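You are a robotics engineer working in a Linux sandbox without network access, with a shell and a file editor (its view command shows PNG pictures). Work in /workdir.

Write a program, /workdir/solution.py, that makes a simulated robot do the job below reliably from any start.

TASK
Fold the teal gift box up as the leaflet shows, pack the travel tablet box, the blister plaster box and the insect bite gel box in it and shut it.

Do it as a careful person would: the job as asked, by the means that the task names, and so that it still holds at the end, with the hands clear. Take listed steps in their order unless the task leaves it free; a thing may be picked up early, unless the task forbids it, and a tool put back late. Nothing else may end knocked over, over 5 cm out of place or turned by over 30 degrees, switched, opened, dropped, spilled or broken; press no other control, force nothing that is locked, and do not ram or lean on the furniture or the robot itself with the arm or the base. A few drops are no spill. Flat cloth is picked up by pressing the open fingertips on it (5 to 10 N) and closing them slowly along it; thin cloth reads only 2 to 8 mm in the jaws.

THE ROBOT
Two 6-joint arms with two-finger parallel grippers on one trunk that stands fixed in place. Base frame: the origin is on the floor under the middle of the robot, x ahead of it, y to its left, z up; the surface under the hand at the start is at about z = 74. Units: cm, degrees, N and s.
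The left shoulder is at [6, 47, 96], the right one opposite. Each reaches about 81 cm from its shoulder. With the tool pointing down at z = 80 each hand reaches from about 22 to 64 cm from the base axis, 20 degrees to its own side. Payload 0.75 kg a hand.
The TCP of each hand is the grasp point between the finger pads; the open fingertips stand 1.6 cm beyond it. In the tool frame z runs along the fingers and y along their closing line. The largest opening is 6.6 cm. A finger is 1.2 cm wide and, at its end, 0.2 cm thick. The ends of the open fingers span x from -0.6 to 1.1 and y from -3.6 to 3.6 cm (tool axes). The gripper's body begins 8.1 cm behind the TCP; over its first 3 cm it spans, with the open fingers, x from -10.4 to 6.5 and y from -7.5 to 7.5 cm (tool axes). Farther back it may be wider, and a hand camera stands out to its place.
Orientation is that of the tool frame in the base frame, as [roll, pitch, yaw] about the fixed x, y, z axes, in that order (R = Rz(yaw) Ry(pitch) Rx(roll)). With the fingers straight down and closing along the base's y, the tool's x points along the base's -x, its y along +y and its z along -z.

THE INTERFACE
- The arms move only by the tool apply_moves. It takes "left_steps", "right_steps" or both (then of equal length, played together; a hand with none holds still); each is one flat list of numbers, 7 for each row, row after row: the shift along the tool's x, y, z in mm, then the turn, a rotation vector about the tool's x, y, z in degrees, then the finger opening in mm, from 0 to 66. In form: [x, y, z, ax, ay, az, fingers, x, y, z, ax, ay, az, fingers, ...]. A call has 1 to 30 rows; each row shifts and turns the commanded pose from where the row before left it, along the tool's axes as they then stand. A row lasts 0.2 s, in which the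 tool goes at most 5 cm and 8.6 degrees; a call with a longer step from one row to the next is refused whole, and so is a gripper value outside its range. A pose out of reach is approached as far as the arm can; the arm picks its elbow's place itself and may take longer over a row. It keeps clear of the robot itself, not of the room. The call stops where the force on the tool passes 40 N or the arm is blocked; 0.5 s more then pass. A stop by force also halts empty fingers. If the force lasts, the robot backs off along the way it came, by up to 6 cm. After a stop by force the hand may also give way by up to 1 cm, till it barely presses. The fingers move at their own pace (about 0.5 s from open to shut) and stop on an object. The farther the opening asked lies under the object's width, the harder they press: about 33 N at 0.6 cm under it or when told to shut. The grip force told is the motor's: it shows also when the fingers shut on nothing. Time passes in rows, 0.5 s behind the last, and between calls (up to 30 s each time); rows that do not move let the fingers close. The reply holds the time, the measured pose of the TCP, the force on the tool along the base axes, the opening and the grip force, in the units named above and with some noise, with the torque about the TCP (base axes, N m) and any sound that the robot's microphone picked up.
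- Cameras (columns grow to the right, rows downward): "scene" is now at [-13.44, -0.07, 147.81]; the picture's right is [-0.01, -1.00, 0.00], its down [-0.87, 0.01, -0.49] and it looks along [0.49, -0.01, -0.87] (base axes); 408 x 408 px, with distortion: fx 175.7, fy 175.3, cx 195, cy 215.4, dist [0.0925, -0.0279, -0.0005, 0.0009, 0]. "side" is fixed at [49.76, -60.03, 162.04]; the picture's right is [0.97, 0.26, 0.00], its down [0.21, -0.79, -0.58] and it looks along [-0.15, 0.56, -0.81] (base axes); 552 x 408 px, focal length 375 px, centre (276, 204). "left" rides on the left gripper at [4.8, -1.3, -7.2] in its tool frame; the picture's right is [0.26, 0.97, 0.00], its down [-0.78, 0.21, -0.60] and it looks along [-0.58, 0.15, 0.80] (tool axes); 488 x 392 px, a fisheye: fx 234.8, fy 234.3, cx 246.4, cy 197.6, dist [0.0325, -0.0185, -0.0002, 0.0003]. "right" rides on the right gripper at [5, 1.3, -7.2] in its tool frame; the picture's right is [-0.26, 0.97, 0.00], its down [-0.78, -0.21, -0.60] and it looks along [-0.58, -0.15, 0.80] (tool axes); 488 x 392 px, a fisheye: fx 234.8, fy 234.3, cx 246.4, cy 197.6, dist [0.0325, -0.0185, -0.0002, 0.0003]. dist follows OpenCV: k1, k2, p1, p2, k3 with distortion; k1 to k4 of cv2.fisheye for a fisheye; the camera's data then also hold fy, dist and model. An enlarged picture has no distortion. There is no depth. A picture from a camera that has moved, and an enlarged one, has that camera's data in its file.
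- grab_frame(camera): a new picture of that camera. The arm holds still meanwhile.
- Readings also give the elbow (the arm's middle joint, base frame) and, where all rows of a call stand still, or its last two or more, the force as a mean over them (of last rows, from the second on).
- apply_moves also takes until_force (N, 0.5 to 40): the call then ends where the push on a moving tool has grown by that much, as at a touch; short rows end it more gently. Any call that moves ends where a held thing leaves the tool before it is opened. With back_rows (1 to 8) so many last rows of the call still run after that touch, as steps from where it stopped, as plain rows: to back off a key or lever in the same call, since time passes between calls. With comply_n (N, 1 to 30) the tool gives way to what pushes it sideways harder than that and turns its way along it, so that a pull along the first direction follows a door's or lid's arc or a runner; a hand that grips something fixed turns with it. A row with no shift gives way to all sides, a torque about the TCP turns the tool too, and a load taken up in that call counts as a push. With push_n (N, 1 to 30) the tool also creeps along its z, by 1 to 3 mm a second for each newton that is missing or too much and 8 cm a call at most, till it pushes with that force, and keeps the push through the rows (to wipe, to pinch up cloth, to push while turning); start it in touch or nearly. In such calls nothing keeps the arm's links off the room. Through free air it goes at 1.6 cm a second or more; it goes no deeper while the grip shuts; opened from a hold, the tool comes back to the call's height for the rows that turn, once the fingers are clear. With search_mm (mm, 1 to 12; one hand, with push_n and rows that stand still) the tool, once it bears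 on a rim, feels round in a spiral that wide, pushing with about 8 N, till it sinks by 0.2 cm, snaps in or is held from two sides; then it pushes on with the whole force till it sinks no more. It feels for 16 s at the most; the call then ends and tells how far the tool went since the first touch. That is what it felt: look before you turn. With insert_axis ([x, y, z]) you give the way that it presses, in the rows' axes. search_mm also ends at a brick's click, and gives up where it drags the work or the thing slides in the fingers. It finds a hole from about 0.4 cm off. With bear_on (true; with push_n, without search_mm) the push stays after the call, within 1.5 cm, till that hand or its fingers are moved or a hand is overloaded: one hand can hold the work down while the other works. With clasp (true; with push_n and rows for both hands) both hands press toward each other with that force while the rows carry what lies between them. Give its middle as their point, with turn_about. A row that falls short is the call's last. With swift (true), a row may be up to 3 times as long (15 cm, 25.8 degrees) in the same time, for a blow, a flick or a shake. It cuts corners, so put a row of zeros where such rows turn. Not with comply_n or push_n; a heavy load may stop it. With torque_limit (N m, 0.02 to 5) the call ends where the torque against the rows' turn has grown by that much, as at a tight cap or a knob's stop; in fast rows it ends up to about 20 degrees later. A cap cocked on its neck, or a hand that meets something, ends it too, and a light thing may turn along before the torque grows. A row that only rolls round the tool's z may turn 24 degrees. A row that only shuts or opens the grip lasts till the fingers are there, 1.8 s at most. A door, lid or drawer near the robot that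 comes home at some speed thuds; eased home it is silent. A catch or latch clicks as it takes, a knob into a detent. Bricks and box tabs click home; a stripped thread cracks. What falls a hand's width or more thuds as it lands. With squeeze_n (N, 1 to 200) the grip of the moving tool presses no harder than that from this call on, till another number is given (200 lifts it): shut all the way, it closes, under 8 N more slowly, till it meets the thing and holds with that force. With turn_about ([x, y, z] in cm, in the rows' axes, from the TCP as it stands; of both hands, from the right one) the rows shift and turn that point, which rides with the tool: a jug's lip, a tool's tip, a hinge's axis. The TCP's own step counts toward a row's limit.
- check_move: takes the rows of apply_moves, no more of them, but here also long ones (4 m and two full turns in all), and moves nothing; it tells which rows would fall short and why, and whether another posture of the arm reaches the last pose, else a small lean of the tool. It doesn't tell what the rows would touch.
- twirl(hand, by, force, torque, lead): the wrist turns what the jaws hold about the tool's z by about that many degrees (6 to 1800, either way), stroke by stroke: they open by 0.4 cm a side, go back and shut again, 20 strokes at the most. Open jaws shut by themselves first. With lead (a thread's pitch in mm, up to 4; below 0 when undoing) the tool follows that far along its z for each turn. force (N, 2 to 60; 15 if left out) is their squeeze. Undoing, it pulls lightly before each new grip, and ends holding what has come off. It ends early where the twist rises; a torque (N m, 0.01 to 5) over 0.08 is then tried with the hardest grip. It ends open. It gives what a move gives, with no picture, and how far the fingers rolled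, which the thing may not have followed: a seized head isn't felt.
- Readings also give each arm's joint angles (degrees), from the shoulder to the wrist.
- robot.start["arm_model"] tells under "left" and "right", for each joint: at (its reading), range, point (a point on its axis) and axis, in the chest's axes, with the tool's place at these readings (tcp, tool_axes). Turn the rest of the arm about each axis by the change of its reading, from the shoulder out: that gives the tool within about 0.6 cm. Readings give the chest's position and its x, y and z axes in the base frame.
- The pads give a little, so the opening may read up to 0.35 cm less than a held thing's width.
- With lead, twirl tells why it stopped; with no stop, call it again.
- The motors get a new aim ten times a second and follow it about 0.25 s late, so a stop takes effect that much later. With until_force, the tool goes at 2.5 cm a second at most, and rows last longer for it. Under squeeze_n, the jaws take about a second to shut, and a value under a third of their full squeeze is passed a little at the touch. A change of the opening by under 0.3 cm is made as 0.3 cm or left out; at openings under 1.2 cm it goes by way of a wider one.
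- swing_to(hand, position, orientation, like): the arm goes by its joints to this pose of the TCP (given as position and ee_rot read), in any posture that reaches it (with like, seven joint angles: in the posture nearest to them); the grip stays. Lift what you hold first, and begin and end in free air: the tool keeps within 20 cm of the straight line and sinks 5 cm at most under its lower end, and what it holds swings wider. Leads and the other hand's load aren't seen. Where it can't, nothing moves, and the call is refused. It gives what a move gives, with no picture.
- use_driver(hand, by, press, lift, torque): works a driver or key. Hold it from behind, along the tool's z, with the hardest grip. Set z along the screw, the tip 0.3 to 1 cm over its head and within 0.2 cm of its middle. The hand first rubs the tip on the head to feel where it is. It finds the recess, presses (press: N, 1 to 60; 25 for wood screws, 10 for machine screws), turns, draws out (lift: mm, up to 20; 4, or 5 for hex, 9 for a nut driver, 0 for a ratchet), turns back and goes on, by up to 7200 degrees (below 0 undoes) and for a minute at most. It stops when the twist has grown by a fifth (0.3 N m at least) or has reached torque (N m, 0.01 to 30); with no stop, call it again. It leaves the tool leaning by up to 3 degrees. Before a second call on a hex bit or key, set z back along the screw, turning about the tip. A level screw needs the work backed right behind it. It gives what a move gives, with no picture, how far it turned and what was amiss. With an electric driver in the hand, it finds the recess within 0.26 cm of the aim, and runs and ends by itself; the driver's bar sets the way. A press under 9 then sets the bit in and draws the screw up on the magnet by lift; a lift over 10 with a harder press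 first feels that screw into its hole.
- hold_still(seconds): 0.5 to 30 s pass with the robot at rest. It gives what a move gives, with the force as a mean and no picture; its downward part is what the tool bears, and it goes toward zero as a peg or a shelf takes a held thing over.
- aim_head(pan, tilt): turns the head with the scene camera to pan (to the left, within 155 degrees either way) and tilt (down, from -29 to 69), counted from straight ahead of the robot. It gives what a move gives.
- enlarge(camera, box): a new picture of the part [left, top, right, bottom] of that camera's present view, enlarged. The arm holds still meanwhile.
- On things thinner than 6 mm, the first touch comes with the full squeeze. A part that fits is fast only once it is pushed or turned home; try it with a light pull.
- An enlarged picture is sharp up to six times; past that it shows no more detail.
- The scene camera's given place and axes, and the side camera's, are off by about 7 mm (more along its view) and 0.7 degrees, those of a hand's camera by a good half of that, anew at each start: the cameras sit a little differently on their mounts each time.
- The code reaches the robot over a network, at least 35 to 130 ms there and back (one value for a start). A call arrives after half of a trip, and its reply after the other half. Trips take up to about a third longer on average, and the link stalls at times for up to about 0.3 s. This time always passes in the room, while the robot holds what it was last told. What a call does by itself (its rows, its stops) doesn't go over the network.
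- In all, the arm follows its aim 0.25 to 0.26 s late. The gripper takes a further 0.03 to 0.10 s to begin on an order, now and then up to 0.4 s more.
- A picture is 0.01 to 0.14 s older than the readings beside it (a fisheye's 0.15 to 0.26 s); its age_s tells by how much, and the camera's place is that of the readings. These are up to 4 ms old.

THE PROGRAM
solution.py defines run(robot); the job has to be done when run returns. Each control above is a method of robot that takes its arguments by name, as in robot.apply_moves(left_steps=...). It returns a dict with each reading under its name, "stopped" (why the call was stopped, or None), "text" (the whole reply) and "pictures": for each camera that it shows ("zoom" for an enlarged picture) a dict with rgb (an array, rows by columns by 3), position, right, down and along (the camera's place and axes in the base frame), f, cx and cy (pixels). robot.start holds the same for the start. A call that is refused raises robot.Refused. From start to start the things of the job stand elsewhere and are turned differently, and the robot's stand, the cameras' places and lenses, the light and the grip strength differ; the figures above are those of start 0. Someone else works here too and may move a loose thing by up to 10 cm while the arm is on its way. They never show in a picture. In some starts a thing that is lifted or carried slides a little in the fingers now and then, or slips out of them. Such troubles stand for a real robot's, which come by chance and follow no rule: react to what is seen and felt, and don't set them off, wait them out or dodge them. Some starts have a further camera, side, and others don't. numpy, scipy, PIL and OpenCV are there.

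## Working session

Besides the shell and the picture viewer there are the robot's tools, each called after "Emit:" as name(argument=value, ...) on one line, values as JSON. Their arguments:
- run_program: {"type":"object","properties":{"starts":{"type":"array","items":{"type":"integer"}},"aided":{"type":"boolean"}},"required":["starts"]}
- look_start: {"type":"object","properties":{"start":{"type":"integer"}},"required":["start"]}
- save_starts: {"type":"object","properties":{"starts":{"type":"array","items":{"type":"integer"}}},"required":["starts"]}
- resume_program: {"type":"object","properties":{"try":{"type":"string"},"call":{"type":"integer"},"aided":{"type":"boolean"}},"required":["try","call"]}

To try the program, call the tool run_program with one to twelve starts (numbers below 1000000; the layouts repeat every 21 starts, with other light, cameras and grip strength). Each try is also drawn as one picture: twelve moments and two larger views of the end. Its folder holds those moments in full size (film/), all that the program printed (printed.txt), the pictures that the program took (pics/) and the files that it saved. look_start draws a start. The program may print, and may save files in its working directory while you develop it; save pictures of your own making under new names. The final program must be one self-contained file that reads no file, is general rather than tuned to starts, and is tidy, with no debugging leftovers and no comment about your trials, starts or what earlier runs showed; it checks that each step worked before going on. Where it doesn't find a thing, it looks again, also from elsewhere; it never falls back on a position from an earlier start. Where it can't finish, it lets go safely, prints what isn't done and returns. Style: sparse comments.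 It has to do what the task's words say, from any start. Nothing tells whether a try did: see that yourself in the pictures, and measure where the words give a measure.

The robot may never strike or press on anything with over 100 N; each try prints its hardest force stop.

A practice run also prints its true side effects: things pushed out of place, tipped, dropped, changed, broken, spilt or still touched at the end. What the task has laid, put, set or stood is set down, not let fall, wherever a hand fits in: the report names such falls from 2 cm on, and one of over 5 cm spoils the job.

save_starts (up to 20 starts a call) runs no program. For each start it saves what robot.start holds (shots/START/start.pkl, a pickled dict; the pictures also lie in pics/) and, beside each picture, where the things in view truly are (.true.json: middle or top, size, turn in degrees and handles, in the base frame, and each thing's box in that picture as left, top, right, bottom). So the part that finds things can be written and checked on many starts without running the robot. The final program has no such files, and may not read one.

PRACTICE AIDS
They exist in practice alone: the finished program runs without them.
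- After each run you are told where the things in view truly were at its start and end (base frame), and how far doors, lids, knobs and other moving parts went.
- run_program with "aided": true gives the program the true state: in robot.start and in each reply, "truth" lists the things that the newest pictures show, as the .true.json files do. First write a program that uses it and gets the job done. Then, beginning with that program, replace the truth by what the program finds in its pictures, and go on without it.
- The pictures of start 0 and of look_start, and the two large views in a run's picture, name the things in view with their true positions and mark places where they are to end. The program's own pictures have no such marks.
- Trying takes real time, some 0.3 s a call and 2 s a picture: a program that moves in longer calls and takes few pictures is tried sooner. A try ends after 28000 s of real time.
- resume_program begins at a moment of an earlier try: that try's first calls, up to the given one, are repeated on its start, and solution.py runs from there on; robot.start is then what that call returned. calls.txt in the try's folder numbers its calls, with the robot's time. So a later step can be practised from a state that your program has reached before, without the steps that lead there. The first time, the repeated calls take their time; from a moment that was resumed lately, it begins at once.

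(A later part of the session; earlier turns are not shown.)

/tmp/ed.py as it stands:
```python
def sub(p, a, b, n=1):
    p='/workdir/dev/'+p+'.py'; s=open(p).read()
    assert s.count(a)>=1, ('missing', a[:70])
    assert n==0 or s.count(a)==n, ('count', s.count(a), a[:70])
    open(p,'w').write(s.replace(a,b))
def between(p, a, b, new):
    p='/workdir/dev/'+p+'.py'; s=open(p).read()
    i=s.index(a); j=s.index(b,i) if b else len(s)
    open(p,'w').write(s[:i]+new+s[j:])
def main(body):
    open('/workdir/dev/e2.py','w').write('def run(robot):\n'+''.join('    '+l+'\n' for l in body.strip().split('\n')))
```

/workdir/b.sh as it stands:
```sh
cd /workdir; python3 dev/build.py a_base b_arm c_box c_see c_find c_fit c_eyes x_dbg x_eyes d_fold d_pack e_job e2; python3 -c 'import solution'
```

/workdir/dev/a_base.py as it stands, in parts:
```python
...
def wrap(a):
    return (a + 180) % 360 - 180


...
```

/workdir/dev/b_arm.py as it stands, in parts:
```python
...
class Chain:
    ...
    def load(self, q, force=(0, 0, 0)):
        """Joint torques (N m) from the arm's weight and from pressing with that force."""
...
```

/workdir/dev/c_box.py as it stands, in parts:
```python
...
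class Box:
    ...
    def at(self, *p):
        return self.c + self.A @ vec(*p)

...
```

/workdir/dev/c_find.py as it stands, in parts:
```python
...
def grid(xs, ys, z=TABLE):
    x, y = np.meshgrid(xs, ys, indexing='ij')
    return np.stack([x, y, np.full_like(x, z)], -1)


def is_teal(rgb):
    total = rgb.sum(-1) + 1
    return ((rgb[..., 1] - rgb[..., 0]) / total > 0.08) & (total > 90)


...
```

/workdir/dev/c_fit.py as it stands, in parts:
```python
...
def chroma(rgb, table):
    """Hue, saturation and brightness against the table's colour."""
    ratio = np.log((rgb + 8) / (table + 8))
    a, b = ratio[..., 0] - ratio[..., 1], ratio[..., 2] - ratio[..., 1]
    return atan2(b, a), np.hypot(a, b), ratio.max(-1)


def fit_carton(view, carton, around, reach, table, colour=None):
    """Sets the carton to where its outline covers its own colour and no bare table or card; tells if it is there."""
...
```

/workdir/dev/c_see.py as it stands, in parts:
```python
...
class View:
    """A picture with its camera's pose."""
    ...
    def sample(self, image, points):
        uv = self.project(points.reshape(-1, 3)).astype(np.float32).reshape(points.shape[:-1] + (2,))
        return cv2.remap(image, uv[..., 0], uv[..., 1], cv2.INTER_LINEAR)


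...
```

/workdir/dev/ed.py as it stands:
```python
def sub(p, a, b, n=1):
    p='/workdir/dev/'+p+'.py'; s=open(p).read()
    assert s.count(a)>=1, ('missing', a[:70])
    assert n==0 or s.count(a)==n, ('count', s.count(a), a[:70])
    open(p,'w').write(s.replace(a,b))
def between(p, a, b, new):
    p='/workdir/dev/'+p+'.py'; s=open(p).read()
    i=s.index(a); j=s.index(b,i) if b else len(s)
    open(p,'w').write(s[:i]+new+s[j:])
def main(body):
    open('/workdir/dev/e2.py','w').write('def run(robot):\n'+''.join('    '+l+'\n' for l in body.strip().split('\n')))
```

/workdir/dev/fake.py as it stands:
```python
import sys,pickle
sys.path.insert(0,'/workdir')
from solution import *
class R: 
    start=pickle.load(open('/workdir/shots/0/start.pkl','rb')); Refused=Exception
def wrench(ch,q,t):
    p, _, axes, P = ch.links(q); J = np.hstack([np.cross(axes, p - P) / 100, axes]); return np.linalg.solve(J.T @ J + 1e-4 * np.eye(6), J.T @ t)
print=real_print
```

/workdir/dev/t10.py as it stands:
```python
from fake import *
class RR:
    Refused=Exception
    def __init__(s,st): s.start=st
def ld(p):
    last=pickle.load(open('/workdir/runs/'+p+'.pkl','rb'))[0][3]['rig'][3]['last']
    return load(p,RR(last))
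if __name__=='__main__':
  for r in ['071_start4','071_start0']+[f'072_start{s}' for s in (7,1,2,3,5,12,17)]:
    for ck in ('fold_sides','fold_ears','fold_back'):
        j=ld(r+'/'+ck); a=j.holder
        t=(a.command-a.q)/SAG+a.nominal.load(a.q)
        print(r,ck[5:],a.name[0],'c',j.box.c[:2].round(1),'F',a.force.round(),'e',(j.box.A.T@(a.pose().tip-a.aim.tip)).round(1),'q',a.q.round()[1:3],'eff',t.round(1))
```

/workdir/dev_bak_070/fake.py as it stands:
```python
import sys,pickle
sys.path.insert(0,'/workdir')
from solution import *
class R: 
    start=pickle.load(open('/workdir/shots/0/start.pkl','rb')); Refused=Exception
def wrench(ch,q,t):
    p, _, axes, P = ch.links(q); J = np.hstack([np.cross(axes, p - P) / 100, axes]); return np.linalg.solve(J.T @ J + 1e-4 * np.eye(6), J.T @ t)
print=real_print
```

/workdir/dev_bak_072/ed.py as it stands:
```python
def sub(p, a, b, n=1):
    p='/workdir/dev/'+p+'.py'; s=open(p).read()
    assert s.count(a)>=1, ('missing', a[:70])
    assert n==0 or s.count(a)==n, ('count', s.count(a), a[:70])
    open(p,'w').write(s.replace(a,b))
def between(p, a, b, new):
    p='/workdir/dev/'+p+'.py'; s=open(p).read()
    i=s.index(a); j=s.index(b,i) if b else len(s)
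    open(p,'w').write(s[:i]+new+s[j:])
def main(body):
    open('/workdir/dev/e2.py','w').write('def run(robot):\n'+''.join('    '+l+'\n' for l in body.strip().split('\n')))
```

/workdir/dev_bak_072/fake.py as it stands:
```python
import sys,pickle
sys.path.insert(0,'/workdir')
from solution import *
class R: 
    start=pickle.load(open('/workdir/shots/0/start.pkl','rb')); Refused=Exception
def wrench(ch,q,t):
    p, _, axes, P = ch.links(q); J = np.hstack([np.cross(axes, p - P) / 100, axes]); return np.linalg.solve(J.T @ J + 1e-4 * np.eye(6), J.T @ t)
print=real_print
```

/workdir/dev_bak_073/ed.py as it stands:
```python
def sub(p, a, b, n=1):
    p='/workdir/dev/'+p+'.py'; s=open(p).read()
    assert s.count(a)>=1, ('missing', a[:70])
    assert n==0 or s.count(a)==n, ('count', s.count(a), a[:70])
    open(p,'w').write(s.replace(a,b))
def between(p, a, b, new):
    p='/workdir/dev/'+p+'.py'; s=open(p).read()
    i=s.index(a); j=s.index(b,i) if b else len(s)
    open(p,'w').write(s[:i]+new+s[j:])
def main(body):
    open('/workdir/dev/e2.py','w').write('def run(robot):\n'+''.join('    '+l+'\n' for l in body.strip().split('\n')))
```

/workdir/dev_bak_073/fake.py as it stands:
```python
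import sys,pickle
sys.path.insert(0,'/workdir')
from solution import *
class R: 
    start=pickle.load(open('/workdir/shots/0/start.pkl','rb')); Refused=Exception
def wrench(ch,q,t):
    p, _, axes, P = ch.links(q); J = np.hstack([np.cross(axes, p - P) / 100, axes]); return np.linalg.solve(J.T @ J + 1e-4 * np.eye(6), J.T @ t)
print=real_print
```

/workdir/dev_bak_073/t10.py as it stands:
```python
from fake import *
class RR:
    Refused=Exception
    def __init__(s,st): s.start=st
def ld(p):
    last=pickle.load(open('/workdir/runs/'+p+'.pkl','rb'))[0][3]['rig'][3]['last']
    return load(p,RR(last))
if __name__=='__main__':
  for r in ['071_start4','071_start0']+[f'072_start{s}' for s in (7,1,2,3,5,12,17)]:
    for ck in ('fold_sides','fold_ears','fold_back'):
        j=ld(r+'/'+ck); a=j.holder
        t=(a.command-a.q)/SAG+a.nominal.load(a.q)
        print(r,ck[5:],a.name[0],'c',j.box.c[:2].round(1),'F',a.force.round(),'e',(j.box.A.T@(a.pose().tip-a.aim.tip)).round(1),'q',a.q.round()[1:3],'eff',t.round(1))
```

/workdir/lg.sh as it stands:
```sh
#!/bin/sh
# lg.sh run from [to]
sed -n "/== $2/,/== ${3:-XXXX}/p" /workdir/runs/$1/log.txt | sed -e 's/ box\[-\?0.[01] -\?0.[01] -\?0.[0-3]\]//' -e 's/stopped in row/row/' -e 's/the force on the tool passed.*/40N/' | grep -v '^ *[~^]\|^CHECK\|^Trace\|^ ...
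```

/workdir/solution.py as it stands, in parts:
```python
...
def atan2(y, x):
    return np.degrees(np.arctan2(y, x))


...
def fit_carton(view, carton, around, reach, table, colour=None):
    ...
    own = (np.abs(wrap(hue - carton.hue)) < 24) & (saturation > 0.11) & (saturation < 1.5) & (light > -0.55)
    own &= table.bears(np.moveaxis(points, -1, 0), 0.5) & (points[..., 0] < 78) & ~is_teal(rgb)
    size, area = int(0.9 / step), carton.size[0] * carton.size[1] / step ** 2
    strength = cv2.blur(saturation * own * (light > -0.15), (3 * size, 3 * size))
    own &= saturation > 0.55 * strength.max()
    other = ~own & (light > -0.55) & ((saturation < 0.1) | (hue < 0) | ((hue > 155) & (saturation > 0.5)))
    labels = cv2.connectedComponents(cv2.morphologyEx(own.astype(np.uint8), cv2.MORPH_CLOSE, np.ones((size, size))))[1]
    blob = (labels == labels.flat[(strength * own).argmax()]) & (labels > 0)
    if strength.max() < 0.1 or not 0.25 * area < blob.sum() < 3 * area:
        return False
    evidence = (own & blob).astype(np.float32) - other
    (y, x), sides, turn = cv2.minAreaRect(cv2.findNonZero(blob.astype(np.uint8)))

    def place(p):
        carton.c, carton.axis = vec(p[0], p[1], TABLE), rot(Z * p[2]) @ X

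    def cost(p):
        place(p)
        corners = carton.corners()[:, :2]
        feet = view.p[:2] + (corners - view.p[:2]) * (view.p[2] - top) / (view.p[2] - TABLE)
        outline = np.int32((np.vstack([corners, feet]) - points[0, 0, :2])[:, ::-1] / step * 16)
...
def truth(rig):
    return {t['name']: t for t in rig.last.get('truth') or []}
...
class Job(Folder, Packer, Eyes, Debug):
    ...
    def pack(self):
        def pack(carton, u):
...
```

```bash
cd /workdir && for d in runs/073_start* runs/072_start7 ; do echo "$(basename $d)"; ./lg.sh $(basename $d) fold_sides fold_front | grep  -A1 '^bear' | grep -v '^--' | cut -c1-130;  done; ./lg.sh 073_start19 fold_sides fold_ears
```

```text
073_start10
bear 146 RS=151 rbe=-44 rfe=-44 box[-0.2 0.3 1.2] (-9.20,2.46)(-3.02,2.14) w=6.05 g=0 F=[ 1  4 19]
look11 e--=-20/-22 e-+=-23 ERR[-0.4 0.2 -0.3] mv[0.2 0.1 1.4] 
bear 148 LS=145 lbe=-23 lfe=-23 box[-0.4 0.1 -0.3] (-8.61,2.38)(-2.46,2.05) w=6.02 g=0 F=[-8  6 17]
look13 s+=84 e+-=-8 e++=-7 ERR[-0.3 0.1 -0.4] 
073_start13
bear 154 LS=158 lbe=-63 lfe=-71 box[0.1 0.1 -1.1] (-8.78,1.97)(-2.77,1.71) w=5.88 g=0 F=[11  1 27]
look12 s-=89 e--=-30/-34 e-+=-33 
bear 144 RS=146 rbe=-25 rfe=-25 (-9.10,2.66)(-3.04,2.34) w=5.93 g=1 F=[-9 -4 15]
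look15 e--=-30/-34 s+=85 e+-=-8 e++=-8 
073_start14
bear 157 LS=158 lbe=-64 lfe=-71 (-9.49,2.02)(-3.49,1.77) w=5.87 g=0 F=[ 6  0 24]
look9 s-=90 e--=-12/-35 e-+=-33 
bear 148 RS=148 rbe=-30 rfe=-30 (-9.08,2.50)(-2.91,2.19) w=6.04 g=1 F=[-9 -5 19]
look11 e--=-12/-35 s+=84 e+-=-11 e++=-10 
073_start15
bear 147 LS=152 lbe=-46 lfe=-46 (-8.86,2.29)(-2.83,1.99) w=5.9 g=0 F=[ 4 -3 19]
look9 e--=-22/-25 e-+=-25 
bear 149 RS=148 rbe=-31 rfe=-31 box[-0.3 -0.1 0.2] (-9.13,2.52)(-2.92,2.21) w=6.08 g=1 F=[-11  -6  17]
look11 s+=85 e+-=-12 e++=-11 
073_start16
073_start18
bear 151 LS=159 lbe=-65 lfe=-71 (-9.11,1.92)(-2.90,1.62) w=6.08 g=1 F=[14  6 20]
look11 s-=88 e--=-32 e-+=-31 
bear 147 RS=143 rbe=-20 rfe=-20 (-8.58,2.32)(-2.39,1.99) w=6.05 g=0 F=[-5 -4 18]
look13 s+=84 e+-=-5 e++=-5 
073_start19
bear 157 LS=158 lbe=-64 lfe=-68 (-9.57,2.01)(-3.44,1.73) w=6.0 g=0 F=[ 7  0 19]
look11 e--=-27/-33 e-+=-30 
bear 146 RS=145 rbe=-24 rfe=-24 (-9.03,2.63)(-3.00,2.33) w=5.9 g=0 F=[-8 -3 16]
look13 e--=-27/-33 s+=84 e+-=-8 e++=-7 
073_start20
bear 157 LS=159 lbe=-65 lfe=-73 (-9.40,1.98)(-3.26,1.75) w=6.01 g=0 F=[11  4 25]
look9 s-=89 e--=-35 e-+=-33 
bear 146 RS=144 rbe=-22 rfe=-22 (-8.89,2.59)(-2.71,2.28) w=6.05 g=0 F=[-5  1 17]
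look11 s+=84 e+-=-7 e++=-7 
073_start22
bear 157 LS=156 lbe=-60 lfe=-60 box[-0.1 0.1 -1.5] (-9.26,1.99)(-3.19,1.73) w=5.94 g=2 F=[ 3  1 14]
look11 e--=-24/-31 e-+=-32 mv[0.1 0.1 -1.2] 
bear 144 RS=144 rbe=-21 rfe=-21 (-8.78,2.70)(-2.62,2.38) w=6.03 g=0 F=[-3  2 15]
look13 e--=-24/-31 s+=85 e+-=-6 e++=-6 
073_start28
bear 159 LS=159 lbe=-64 lfe=-71 (-9.46,1.86)(-3.27,1.57) w=6.06 g=0 F=[13  5 23]
look11 s-=88 e--=-10/-34 e-+=-32 
bear 147 RS=144 rbe=-22 rfe=-22 (-8.95,2.50)(-2.74,2.18) w=6.08 g=0 F=[-8 -5 18]
look13 e--=-10/-34 s+=84 e+-=-7 e++=-7 
073_start6
bear 156 LS=159 lbe=-65 lfe=-73 (-9.32,2.02)(-3.29,1.75) w=5.9 g=0 F=[ 9  0 29]
look11 s-=91 e--=-40/-37 e-+=-34 
bear 144 RS=144 rbe=-22 rfe=-22 (-8.46,2.33)(-2.28,2.02) w=6.05 g=0 F=[-7 -6 19]
look13 s+=85 e+-=-7 e++=-7 
073_start8
bear 155 LS=159 lbe=-64 lfe=-71 box[-0.3 0.1 -0.0] (-9.37,2.03)(-3.36,1.79) w=5.88 g=0 F=[ 9  0 26]
look9 s-=88 e--=-31/-35 e-+=-32 ERR[-0.3 0.1 0.2] 
bear 146 RS=146 rbe=-26 rfe=-26 box[-0.3 0.1 0.1] (-8.91,2.54)(-2.69,2.22) w=6.09 g=1 F=[ 1  3 20]
look11 s+=84 e+-=-9 e++=-9 
072_start7
bear 151 LS=157 lbe=-64 lfe=-64 box[0.0 0.1 -1.4] (-9.40,2.12)(-3.35,1.85) w=5.92 g=0 F=[ 9  4 13]
look13 s-=89 e--=-32 e-+=-31 mv[0.1 0.1 -1.2] 
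bear 159 RS=76 box[-2.7 -0.4 9.7] (-5.24,1.58)(0.85,1.34) w=6.03 g=0 F=[2 3 6]
look16 s+=48 e++=-1 mv[-2.8 0.0 10.3] 
bear 156 RS=142 rbe=-17 rfe=-17 box[-0.8 -0.2 4.2] (-7.95,1.97)(-1.91,1.67) w=5.92 g=2 F=[-4 -5 19]
look19 s+=82 e+-=-4 e++=-3 mv[-0.8 -0.2 4.6] 
bear 151 RS=156 rbe=-60 rfe=-60 (-9.59,2.10)(-3.37,1.76) w=6.09 g=0 F=[-7 -2 15]
look21 s+=90 e+-=-32 e++=-30 
== fold_sides
look9 e--=-10/0 
held      F=[ 3 -6 19] e=[-0.12 -0.08 -0.19]
close     (-1.64,0.33)(4.79,0.12) w=6.3 g=6 F=[6 5 2]
prised   LS=11 box[0.4 0.1 -2.0] (-0.51,0.34)(4.68,1.08) w=5.1 g=10 F=[22 10  4]
prised   LS=20 box[0.5 0.1 -2.3] (-0.51,0.36)(4.47,1.80) w=5.04 g=8 F=[21  9  5]
prised   LS=25 box[0.5 0.1 -2.3] (-0.51,0.38)(4.32,2.14) w=5.0 g=8 F=[23 10  3]
prised   LS=30 box[0.5 0.1 -2.3] (-0.51,0.40)(4.12,2.53) w=4.96 g=6 F=[20  8  3]
look10 e--=-8/0 mv[0.6 0.0 -2.4] 
feel 0.12 LS=9
pushed   LS=138 lbe=-6 lfe=-6 (-8.95,3.26)(-2.70,2.82) w=6.13 g=4 F=[21  9 -2]
bear 157 LS=158 lbe=-64 lfe=-68 (-9.57,2.01)(-3.44,1.73) w=6.0 g=0 F=[ 7  0 19]
look11 e--=-27/-33 e-+=-30 
held     LS=88 lbe=-31 lfe=-33 F=[ 0 -2 22] e=[ 0.34 -0.07 -0.21]
close     (-1.39,0.26)(4.86,0.02) w=6.12 g=11 F=[-10  -7  18]
prised   RS=13 (-0.66,0.32)(4.69,1.08) w=5.27 g=14 F=[-16  -6  15]
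prised   RS=22 (-0.51,0.27)(4.48,1.74) w=5.06 g=11 F=[-14  -6  19]
prised   RS=36 (-0.32,0.30)(3.92,2.79) w=4.77 g=9 F=[-18  -8  20]
prised   RS=41 box[-0.3 0.1 0.3] (-0.04,0.33)(3.67,3.14) w=4.52 g=7 F=[-21 -10  19]
look12 e--=-27/-33 
feel 0.31 RS=16
pushed   RS=134 (-8.56,3.42)(-2.50,2.90) w=5.95 g=2 F=[-14  -6   4]
bear 146 RS=145 rbe=-24 rfe=-24 (-9.03,2.63)(-3.00,2.33) w=5.9 g=0 F=[-8 -3 16]
look13 e--=-27/-33 s+=84 e+-=-8 e++=-7 
== fold_ears
```

```bash
cd /workdir && ./lg.sh 073_start6 fold_front fold_back; echo; ./lg.sh 073_start22 setup | grep -B6 -A6 STOP; echo; ./lg.sh 073_start28 setup | grep -B3 -A3 STOP; ./lg.sh 073_start13 setup | grep -B3 -A6 STOP; ./lg.sh 073_start19 make_room centre_blank
```

```text
== fold_front
held     rfe=92 F=[-2 -5 18] e=[-0.12  0.29  0.  ]
close     (-1.54,0.33)(4.53,0.11) w=5.94 g=8 F=[-4  8 13]
prised   IW=8 WT=4 (-0.59,0.32)(4.42,1.06) w=4.93 g=12 F=[-12  18  16]
prised   IW=12 WT=9 (-0.60,0.29)(4.27,1.72) w=4.93 g=12 F=[-12  20  15]
prised   IW=30 WT=12 (-0.52,0.32)(3.41,3.23) w=4.75 g=9 F=[-16  25  13]
prised   IW=37 (-0.32,0.39)(3.00,3.63) w=4.5 g=7 F=[-18  30  13]
nudge    IW=13 LS=92 WT=0 (-4.37,2.78)(0.22,3.46) w=4.5 g=2 F=[ 20 -12  -8]
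nudge    RS=92 (-4.49,2.96)(0.10,3.61) w=4.5 g=2 F=[-14  10   4]
feel -0.07 RS=85
raised   FW=91 IW=34 LS=91 RS=86 WT=67 lfe=94 rfe=96 (-2.45,5.01)(0.31,2.93) w=3.31 g=2 F=[-8  9 12]
tuck     IW=32 RS=90 WT=93 lfe=90 rfe=93 (-2.61,3.82)(0.12,2.43) w=2.92 g=2 F=[-10   9   7]
tucked   IW=54 RS=90 WT=98 rfe=90 (-2.57,1.86)(0.13,1.83) w=2.56 g=1 F=[  9 -12   0]
seat 2   IW=61 (-2.17,1.72)(0.13,1.78) w=2.16 g=21 F=[-12  16  12]
seat -4  FW=89 IW=65 WT=95 (-2.00,1.88)(0.12,1.74) w=1.98 g=17 F=[  8 -11   4]
seat -9  IW=66 WT=94 (-1.98,2.01)(0.08,1.67) w=1.94 g=17 F=[  7 -10   2]
seat -14 IW=67 WT=93 (-1.88,2.10)(0.11,1.60) w=1.91 g=16 F=[  9 -11   2]
seat -19 IW=68 WT=92 (-1.84,2.19)(0.10,1.52) w=1.91 g=17 F=[ 10 -13  -1]
STOP the inner wall does not come upright 
look21 WT=59/57 IW=35/38 s-=91 
held     FW=52 IW=38 RS=85 WT=57 lfe=88 F=[ 2 -2 20] e=[-0.05  0.22 -0.03]
outside  FW=83 lfe=89 rfe=90 (-5.02,7.23)(0.46,3.39) w=6.55 g=1 F=[13 -7 -8]
tuck     FW=82 IW=67 RS=91 WT=64 rfe=89 (-2.30,4.02)(0.63,2.56) w=3.13 g=2 F=[-4  7  9]
tucked   FW=89 RS=89 WT=91 (-2.30,1.49)(0.18,1.49) w=2.34 g=1 F=[ 5 -7 -1]
seat 2   IW=72 WT=90 (-2.01,1.47)(0.15,1.51) w=2.02 g=20 F=[-13  12   4]
seat -4  IW=99 WT=73 (-1.38,1.60)(0.08,1.51) w=1.33 g=19 F=[  9 -11   0]
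seat -9  IW=107 WT=70 (-1.20,1.64)(0.07,1.44) w=1.15 g=15 F=[ 11 -15  -4]
seat -8  IW=107 (-1.14,1.65)(0.10,1.47) w=1.12 g=14 F=[-11   8   3]
seat 0   IW=108 (-1.01,1.52)(0.10,1.51) w=0.97 g=21 F=[-9 10  8]
seat 7   FW=90 IW=102 WT=79 (-0.87,1.36)(0.20,1.49) w=0.94 g=21 F=[-9 11 12]
seat 13   (-0.86,1.21)(0.47,1.50) w=1.22 g=21 F=[-10  16  14] heard: click, click
look22 WT=88/79 IW=92/100 s+=89 
held     FW=90 IW=100 F=[ 0 -1 21] e=[-0.04  0.16 -0.01]
ridge    IW=90 WT=89 F=[ 10 -11  27] e=[-0.08 -0.15 -0.05]
== fold_back

== fold_front
held     rfe=91 F=[-5 -4 20] e=[ 0.06  0.31 -0.12]
close     (-1.43,0.18)(4.54,-0.02) w=5.83 g=9 F=[-5  9 12]
prised   IW=8 WT=4 (-0.36,0.21)(4.50,0.95) w=4.78 g=11 F=[-12  19  14]
prised   IW=13 WT=8 (-0.28,0.27)(4.29,1.67) w=4.64 g=12 F=[-15  23  14]
prised   IW=32 WT=10 (-0.23,0.32)(3.46,3.16) w=4.52 g=7 F=[-18  29  16]
STOP row 5 (left hand): 40N
look21 WT=7/-0 IW=6 
held      F=[-9 -9 23] e=[-0.05  0.33 -0.09]
close    IW=14 WT=1 (-1.66,0.18)(4.30,-0.05) w=5.83 g=10 F=[-9 13 17]
prised   IW=26 WT=3 (-0.70,0.18)(4.19,0.92) w=4.81 g=12 F=[-15  22  19]
prised   IW=33 WT=4 (-0.53,0.21)(4.02,1.58) w=4.61 g=10 F=[-17  26  19]
STOP row 14 (left hand): 40N
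look22 WT=9/0 
held      F=[ -8 -10  26] e=[-0.16  0.25 -0.11]
nudge    LS=92 (-4.48,2.71)(0.06,3.37) w=4.44 g=2 F=[12 -7 -9]
nudge    LS=89 RS=92 (-4.30,2.87)(0.32,3.47) w=4.52 g=4 F=[-21  14   8]
feel 0.44 IW=21 RS=84
raised   FW=91 IW=52 WT=55 lfe=90 rfe=95 (-2.38,4.92)(0.31,2.82) w=3.28 g=2 F=[-10  10  12]

seat -9  IW=76 WT=87 (-1.66,2.00)(0.22,1.71) w=1.76 g=15 F=[ 8 -8  4]
seat -14 IW=81 WT=84 (-1.54,2.05)(0.23,1.61) w=1.69 g=14 F=[ 9 -9  3]
seat -19 IW=84 WT=82 (-1.56,2.10)(0.21,1.48) w=1.73 g=15 F=[ 13 -10   1]
STOP the inner wall does not come upright 
look21 WT=51/56 IW=55/45 s-=91 e+-=94/89 
held     FW=50 IW=45 RS=84 WT=56 lfe=87 rfe=89 F=[ 6  2 23] e=[-0.01  0.43 -0.24]
outside  FW=89 WT=55 lfe=90 rfe=93 (-5.47,6.93)(0.23,3.54) w=6.5 g=1 F=[15 -8 -6]
--
picked w=2.9 g=10.0  F=[12  2 -2] e=[-0.1  -0.12  0.09]
put       F=[4 6 5] e=[ 0.    0.05 -0.12]
cartons (4.6 0.7 1.2 0) (-4.7 0.2 1.1 0) (-0.0 0.2 1.3 0) seen [ 3.3 -2.5]
STOP the insect bite gel box has moved 
cartons (4.6 0.7 1.2 -0) (-4.7 0.3 1.1 -0) (-0.0 0.2 1.3 -0) seen [ 3.2 -2.4]
STOP the insect bite gel box has moved 
cartons (4.6 0.7 1.2 0) (-4.7 0.3 1.1 0) (-0.0 0.2 1.3 0) seen [-0.4  0.2]
== shut
up       LID=8 F=[-13 -11  -1] e=[-0.05 -0.16  0.04]
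cartons (4.0 0.5 1.2 -1) (-2.7 0.8 1.1 -1) seen [-3.4  0.5]
gap 0.07 
spread    F=[-12  16   2] e=[0.17 0.06 0.11]
STOP the insect bite gel box has moved 
cartons (5.1 0.4 1.2 -0) (-3.8 0.9 1.1 -0) seen [-8.2 52. ]
picked w=2.9 g=8.3  F=[ 2 -2 10] e=[-0.1   0.44  0.17]
put       F=[ 0  1 10] e=[-0.06 -0.08  0.09]
cartons (5.2 0.5 1.2 -2) (-4.2 0.9 1.1 -2) (0.7 0.8 1.3 -1) seen [-0.3  0.4]
== shut
up       LID=12 F=[-12 -11   0] e=[-0.2  -0.23 -0.06]
== make_room
picked w=0.0 g=0.0  F=[-2  0 -5] e=[-0.29  0.28  0.13]
STOP the travel tablet box is not in the jaws 
picked w=3.9 g=8.4  F=[-1  1  4] e=[0.01 0.07 0.08]
put       F=[-9  4 12] e=[ 0.16 -0.13  0.06]
== centre_blank
```

```bash
cd /workdir && grep -l "STOP the box has moved" runs/*/log.txt; grep -h "has moved" runs/*/log.txt | sort | uniq -c; ./lg.sh 073_start28 pack; grep -n CHECKPOINT runs/073_start28/log.txt | tail -3; ls runs/073_start28/pics | grep png | tail -30 | tr '\n' ' '; grep -n CHECKPOINT runs/073_start19/log.txt | head -3;  ls runs/073_start19/pics | grep png | sed -n 18,36p | tr '\n' ' '
```

```text
      1 STOP the blister plaster box has moved 
      3 STOP the insect bite gel box has moved 
== pack
picked w=3.89 g=10.0 FL=50 lw=94 rw=95 F=[0 1 0] e=[-0.07 -0.13 -0.11]
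put      BW=29 F=[-9  9  4] e=[ 0.19  0.07 -0.07]
cartons (3.6 0.6 1.2 0) seen [3.8 0.7]
picked w=4.08 g=9.8  F=[-13   4   4] e=[0.01 0.02 0.14]
put       F=[-15  13   4] e=[0.07 0.06 0.13]
cartons (3.6 0.6 1.2 0) (-3.2 0.3 1.1 0) seen [-3.1  0.5]
gap 0.33 
spread    F=[-13  16   2] e=[0.24 0.27 0.07]
picked w=2.9 g=10.0  F=[12  2 -2] e=[-0.1  -0.12  0.09]
put       F=[4 6 5] e=[ 0.    0.05 -0.12]
cartons (4.6 0.7 1.2 0) (-4.7 0.2 1.1 0) (-0.0 0.2 1.3 0) seen [ 3.3 -2.5]
STOP the insect bite gel box has moved 
cartons (4.6 0.7 1.2 -0) (-4.7 0.3 1.1 -0) (-0.0 0.2 1.3 -0) seen [ 3.2 -2.4]
STOP the insect bite gel box has moved 
cartons (4.6 0.7 1.2 0) (-4.7 0.3 1.1 0) (-0.0 0.2 1.3 0) seen [-0.4  0.2]
== shut
up       LID=8 F=[-13 -11  -1] e=[-0.05 -0.16  0.04]
lowered  BW=91 LID=55 rbe=90 (-3.63,7.31)(0.38,3.91) w=5.12 g=0 F=[-10 -14   6]
first    LID=61 box[0.1 -0.5 0.8] (-5.17,10.59)(-0.00,11.33) w=5.08 g=0 F=[ 1 -2  6]
f26 60 0.48 FL=57 LID=66 box[0.1 -0.4 0.8] (-4.96,9.87)(-0.04,9.39) w=4.81 g=0 F=[ 12 -13  -2]
f24 80 -0.25 BW=90 FL=80 LID=69 box[0.2 -0.1 1.2] (-4.80,9.36)(-0.61,7.94) w=4.29 g=1 F=[ 12 -10  -3]
f22 95 -0.06 BW=86 FL=90 LID=75 box[0.1 -0.0 1.6] (-4.58,9.12)(-1.16,7.21) w=3.78 g=1 F=[11 -7 -4]
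f20 103 -0.22 FL=102 LID=76 box[0.1 -0.1 1.2] (-4.60,8.98)(-1.62,6.82) w=3.54 g=1 F=[1 2 6]
f18 103 -0.20 BW=87 LID=77 box[0.2 -0.2 1.6] (-4.33,8.60)(-1.46,6.33) w=3.52 g=1 F=[1 1 4]
f13.5 103 -0.14 BW=86 FL=100 LID=82 box[0.2 -0.2 1.9] (-4.07,7.88)(-1.38,5.40) w=3.52 g=1 F=[2 0 5]
open     FL=92 LID=82 lbe=89 box[0.2 -0.2 2.7] (-3.49,7.48)(1.52,6.25) w=5.03 g=0 F=[-10  10   3]
down     BW=87 FL=88 LID=91 lw=94 box[0.1 -0.2 2.3] (-3.45,5.30)(1.55,4.08) w=5.01 g=0 F=[1 0 6]
look42 BW=88 LID=92 FL=64/88 mv[0.1 -0.2 2.5] 
look43 FL=65/88 
rim      FL=86 LID=93 rw=94 (-2.40,4.99)(-0.53,5.00) w=1.73 g=0 F=[-2  3 19]
look44 FL=65/86 
135:CHECKPOINT fold_lid call 470
159:CHECKPOINT pack call 569
177:CHECKPOINT shut call 606
467_zoom.png 482_zoom.png 494_zoom.png 507_zoom.png 521_zoom.png 524_zoom.png 525_zoom.png 529_left.png 549_zoom.png 550_zoom.png 551_zoom.png 554_left.png 575_zoom.png 576_zoom.png 579_zoom.png 587_zoom.png 588_zoom.png 592_right.png 609_zoom.png 610_zoom.png 613_left.png 617_zoom.png 618_zoom.png 621_left.png 626_zoom.png 627_zoom.png 630_zoom.png 654_zoom.png 657_zoom.png 665_zoom.png 8:CHECKPOINT setup call 39
14:CHECKPOINT make_room call 79
20:CHECKPOINT centre_blank call 97
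038_right.png 040_right.png 044_zoom.png 045_zoom.png 047_scene.png 048_zoom.png 049_scene.png 052_zoom.png 053_scene.png 054_zoom.png 055_scene.png 056_zoom.png 060_left.png 075_zoom.png 079_left.png 096_zoom.png 099_zoom.png 108_zoom.png 110_zoom.png 
```

```bash
cd /workdir && cat dev/mont.py; python3 - <<'E'
import cv2, numpy as np
fs=['073_start28/pics/610_zoom','073_start28/pics/613_left','073_start28/pics/627_zoom','073_start19/pics/052_zoom','073_start19/pics/060_left','073_start19/pics/079_left']
ims=[cv2.resize(cv2.imread(f'/workdir/runs/{f}.png'),(488,400)) for f in fs]
cv2.imwrite('/workdir/v/a.png',np.vstack([np.hstack(ims[:3]),np.hstack(ims[3:])]))
E
sed -n 44,62p runs/073_start19/calls.txt | cut -c1-150
```

```text
import sys,cv2,numpy as np,glob
d=sys.argv[1]; ims=[]
for k in sys.argv[2:]:
    f=sorted(glob.glob(f'/workdir/runs/{d}/{k}*.png'))[0]; im=cv2.resize(cv2.imread(f),(400,340)); cv2.putText(im,f.split('/')[-1],(4,16),0,0.5,(0,0,255),2); ims.append(im)
n=3 if len(ims) in (3,5,6,9) else 2 if len(ims)<3 else 4
ims+=[ims[0]*0]*(-len(ims)%n)
cv2.imwrite('/workdir/v/a.png',np.vstack([np.hstack(ims[i:i+n]) for i in range(0,len(ims),n)]))
44 70.1 s grab_frame
45 70.3 s enlarge
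46 70.4 s grab_frame
47 70.6 s enlarge
48 72.1 s apply_moves
49 75.5 s apply_moves
50 75.6 s grab_frame
51 77.2 s apply_moves
52 78.2 s apply_moves
53 79.2 s apply_moves
54 80.8 s apply_moves
55 82.0 s apply_moves
56 83.8 s apply_moves
57 85.1 s apply_moves
58 86.3 s apply_moves
59 87.8 s apply_moves
60 90.2 s apply_moves
61 93.7 s apply_moves
62 93.8 s enlarge
```

View /workdir/v/a.png

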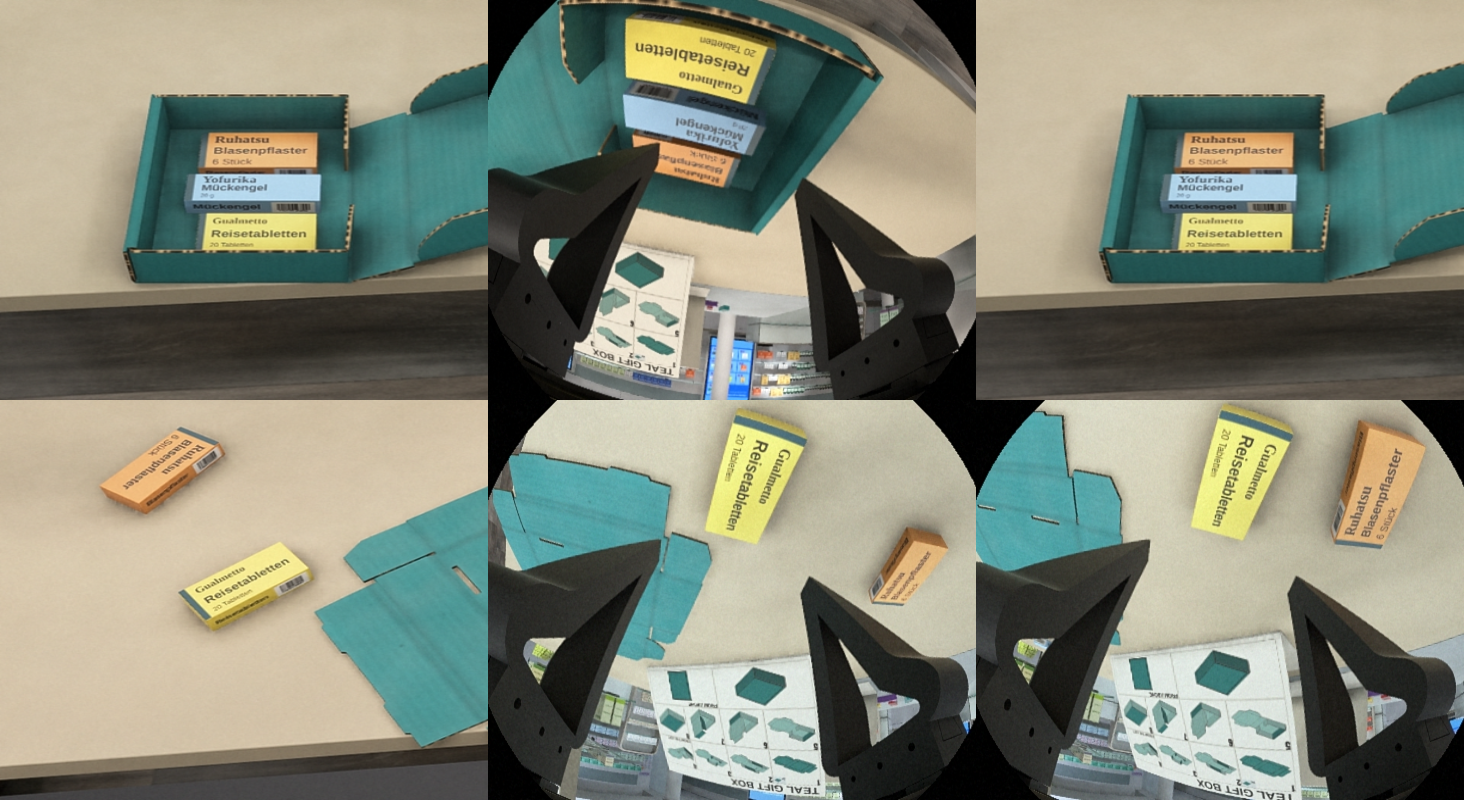

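```bash
cd /workdir/dev && cat /workdir/runs/073_start28/pics/610_zoom.json | head -c 600; echo; cat > t11.py <<'E'
from t10 import *
import json, glob
def pic(f):
    j=json.load(open(f[:-4]+'.json')); j['rgb']=cv2.imread(f)[...,::-1].copy(); return j
def zoom(job,f):
    v=View(pic(f)); v.p,v.R=v.p+job.head_shift,job.head_turn@v.R; return v
if __name__=='__main__':
    job=ld('073_start28/pack'); v=zoom(job,'/workdir/runs/073_start28/pics/610_zoom.png'); c=job.cartons[2]
    pts=grid(*(x+np.arange(-16,16,0.1) for x in job.box.c[:2]),76)
    rgb=v.sample(v.rgb,pts); hue,sat,light=chroma(rgb,job.table.colour)
    own=(np.abs(wrap(hue-c.hue))<24)&(sat>0.11)&(sat<1.5)&(light>-0.55)
    print(job.table.colour, rgb[160,140],hue[160,140],sat[160,140],light[160,140])
    cv2.imwrite('/workdir/v/a.png',np.hstack([rgb[...,::-1],np.dstack([own*255,is_teal(rgb)*255,(light>-0.15)*255])]).astype(np.uint8))
    print(fit_carton(v,c,job.box.at(0,.3,0),16,job.table,job.table.colour), job.box.A.T@(c.c-job.box.c))
E
python3 t11.py
```

```text
{"position": [-12.16, -0.6, 150.08], "right": [-0.0694, -0.9976, 0.0], "down": [-0.7249, 0.0504, -0.687], "along": [0.6853, -0.0477, -0.7267], "f": 1041.9, "cx": 299.4, "cy": 80.9, "age_s": 0.075}
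[195.82 183.82 157.35] [179.26 214.26 233.58] 135.02934 0.3279739 0.37909916
True [ 3.16 -2.4   0.  ]
```

View /workdir/v/a.png

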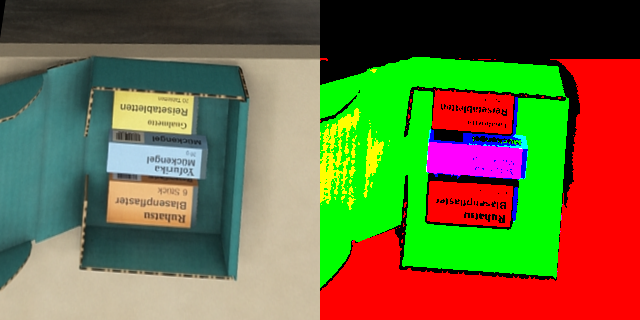

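```bash
cd /workdir/dev && ls /workdir/runs/073_start28/pics | grep -c true; cat > p_tmp.py <<'E'
from ed import *
sub('c_fit', """    if strength.max() < 0.1 or not 0.25 * area < blob.sum() < 3 * area:
        return False
    evidence = (own & blob).astype(np.float32) - other
    (y, x), sides, turn = cv2.minAreaRect(cv2.findNonZero(blob.astype(np.uint8)))
""", """    face = cv2.morphologyEx((blob & own & (light > -0.2)).astype(np.uint8), cv2.MORPH_OPEN, np.ones((size // 3,) * 2))
    if strength.max() < 0.1 or not 0.25 * area < blob.sum() < 3 * area or not face.any():
        return False
    evidence = (own & blob).astype(np.float32) - other
    (y, x), sides, turn = cv2.minAreaRect(cv2.findNonZero(face))
""")
E
cp ../solution.py /tmp/old_solution.py; python3 p_tmp.py; sh ../b.sh; cat > t12.py <<'E'
from t11 import *
import importlib.util, copy
sp=importlib.util.spec_from_file_location('old','/tmp/old_solution.py'); old=importlib.util.module_from_spec(sp); sp.loader.exec_module(old)
for d in sorted(glob.glob('/workdir/runs/07[123]_start*')):
    if not os.path.exists(d+'/pack.pkl'): continue
    job=ld(d[14:]+'/pack'); pc=job.rig.last['pictures']['zoom']; v=View(pc); v.p,v.R=v.p+job.head_shift,job.head_turn@v.R
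    T=truth(job.rig); o=[]
    for c in job.cartons:
        for f in (old.fit_carton,fit_carton):
            k=copy.copy(c); ok=f(v,k,c.c,16,job.table,job.table.colour); t=T.get(c.name)
            o.append('%s%s%3.0f'%('' if ok else 'NO',(k.c-t['centre'])[:2].round(1),wrap(2*(atan2(k.axis[1],k.axis[0])-t['yaw']))/2) if t else '-')
    print(d[14:],*o)
E
python3 t12.py
```

```text
0
071_start0 [ 1.1 -0.2]  4 [ 1.  -0.2]  5 [ 0.6 -0.2] -1 [ 0.6 -0.2] -0 [ 0.6 -0. ] -0 [ 0.6 -0. ] -0
071_start11 [ 1.  -0.1]  1 [ 1. -0.]  1 [ 0.1 -0.1]  0 [-0.1 -0.1] -1 [ 0.1 -0. ]  1 [0.1 0. ]  3
071_start4 [ 1.1 -0.3] -0 [ 1.2 -0.1]  2 [ 0.3 -0.2]  1 [-0.2 -0.4] -0 [ 0.1 -0.1] -1 [ 0.  -0.1] -0
072_start1 [ 1.7 -0.6]  3 [ 1.7 -0.7]  3 [ 0.8 -1. ]  0 [ 0.4 -0.3] -2 [ 0.3 -0.8] -0 [ 0.3 -0.9] -0
072_start12 [ 1.2 -0. ]  1 [ 1.2 -0. ]  1 [0.4 0.6] -1 [0.9 0.6] -2 [0.4 0. ]  2 [ 0.4 -0. ]  2
072_start17 [1.2 0.5]  1 [1.  0.5] -2 [ 0.8 -0.1]  2 [0.5 0.4] -2 [0.6 0.3]  2 [0.5 0.4]  3
072_start2 [1.5 0.2]  0 [1.6 0.2]  1 [0.4 0. ] -4 [ 0.1 -0.1]  0 [-3.   0.9]-85 [0.4 0.2]  0
072_start3 [-0.5  0.2]  7 [-0.5  0.2]  6 [0.6 0.5] -3 [0.5 0.5] -2 [ 0.4 -0.3] -0 [ 0.5 -0.2]  2
072_start5 [1.7 0. ]  0 [1.7 0.1]  1 [ 1.  -0.1] -4 [ 1.  -0.2] -2 [ 0.8 -0.1]  2 [ 0.7 -0. ]  2
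072_start7 [ 1.5 -0.1]  1 [ 1.5 -0.1]  1 [ 0.3 -0.4] -4 [ 0.6 -0.4]  0 [ 0.3 -0.1]  1 [ 0.3 -0.1]  1
072_start9 [1.5 0.2] -0 [1.5 0.3] -0 [0.3 0.1]  1 [ 0.4 -0. ]  2 [0.7 0. ]  1 [0.7 0. ]  1
073_start10 [1.2 0. ] -0 [ 1.1 -0. ]  0 [-0.1  0.1]  1 [-0.1 -0.1]  1 [0.3 0.2] -0 [0.3 0.2]  1
073_start13 [1.9 0.4]  1 [1.8 0.3]  1 [1.2 0.2]  1 [1.2 0.1]  1 [1.  0.3] -0 [1.  0.4] -1
073_start14 [1.5 0.4]  3 [1.4 0.2]  1 [0.6 0.2] -2 [0.7 0.1] -4 [0.5 0.2] -2 [0.5 0.2] -2
073_start15 [1.3 0. ]  0 [1.4 0. ]  1 [ 0.8 -0. ]  3 [0.8 0. ]  1 [ 0.4 -0.1]  2 [ 0.4 -0.1]  3
073_start18 [0.9 0.3]  1 [0.9 0.2]  1 [-0.1  0.2] -1 [0.1 0.3]  1 [0.3 0.4]  2 [0.2 0.4]  1
073_start20 [1.4 0.3]  2 [1.3 0.3]  2 [0.2 0. ] -2 [0.1 0. ]  0 [0.3 0.4]  1 [0.3 0.4]  0
073_start22 [ 1.6 -0.7]  2 [ 1.6 -0.6]  2 [ 0.5 -0.2] -1 [ 0.5 -0.2] -0 [ 0.3 -0.7] -1 [ 0.3 -0.7] -0
073_start28 [-0.1 -0.2]  0 [-0.1 -0.1]  0 [ 0.7 -0.9]  1 [ 0.5 -0.4] -3 [-3.   2.7] 88 [ 0.3 -0.1]  1
073_start6 [ 1.6 -0.1]  0 [1.1 0.4]-10 [0.6 0.5] -1 [0.6 0.5] -1 [ 0.7 -0.1]  0 [ 0.7 -0.1]  0
073_start8 [ 1.3 -0.2]  0 [ 1.3 -0.2] -0 [ 0.8 -0.1] -4 [1.1 0.2] -1 [ 0.4 -0.3]  1 [ 0.4 -0.3] -0
```

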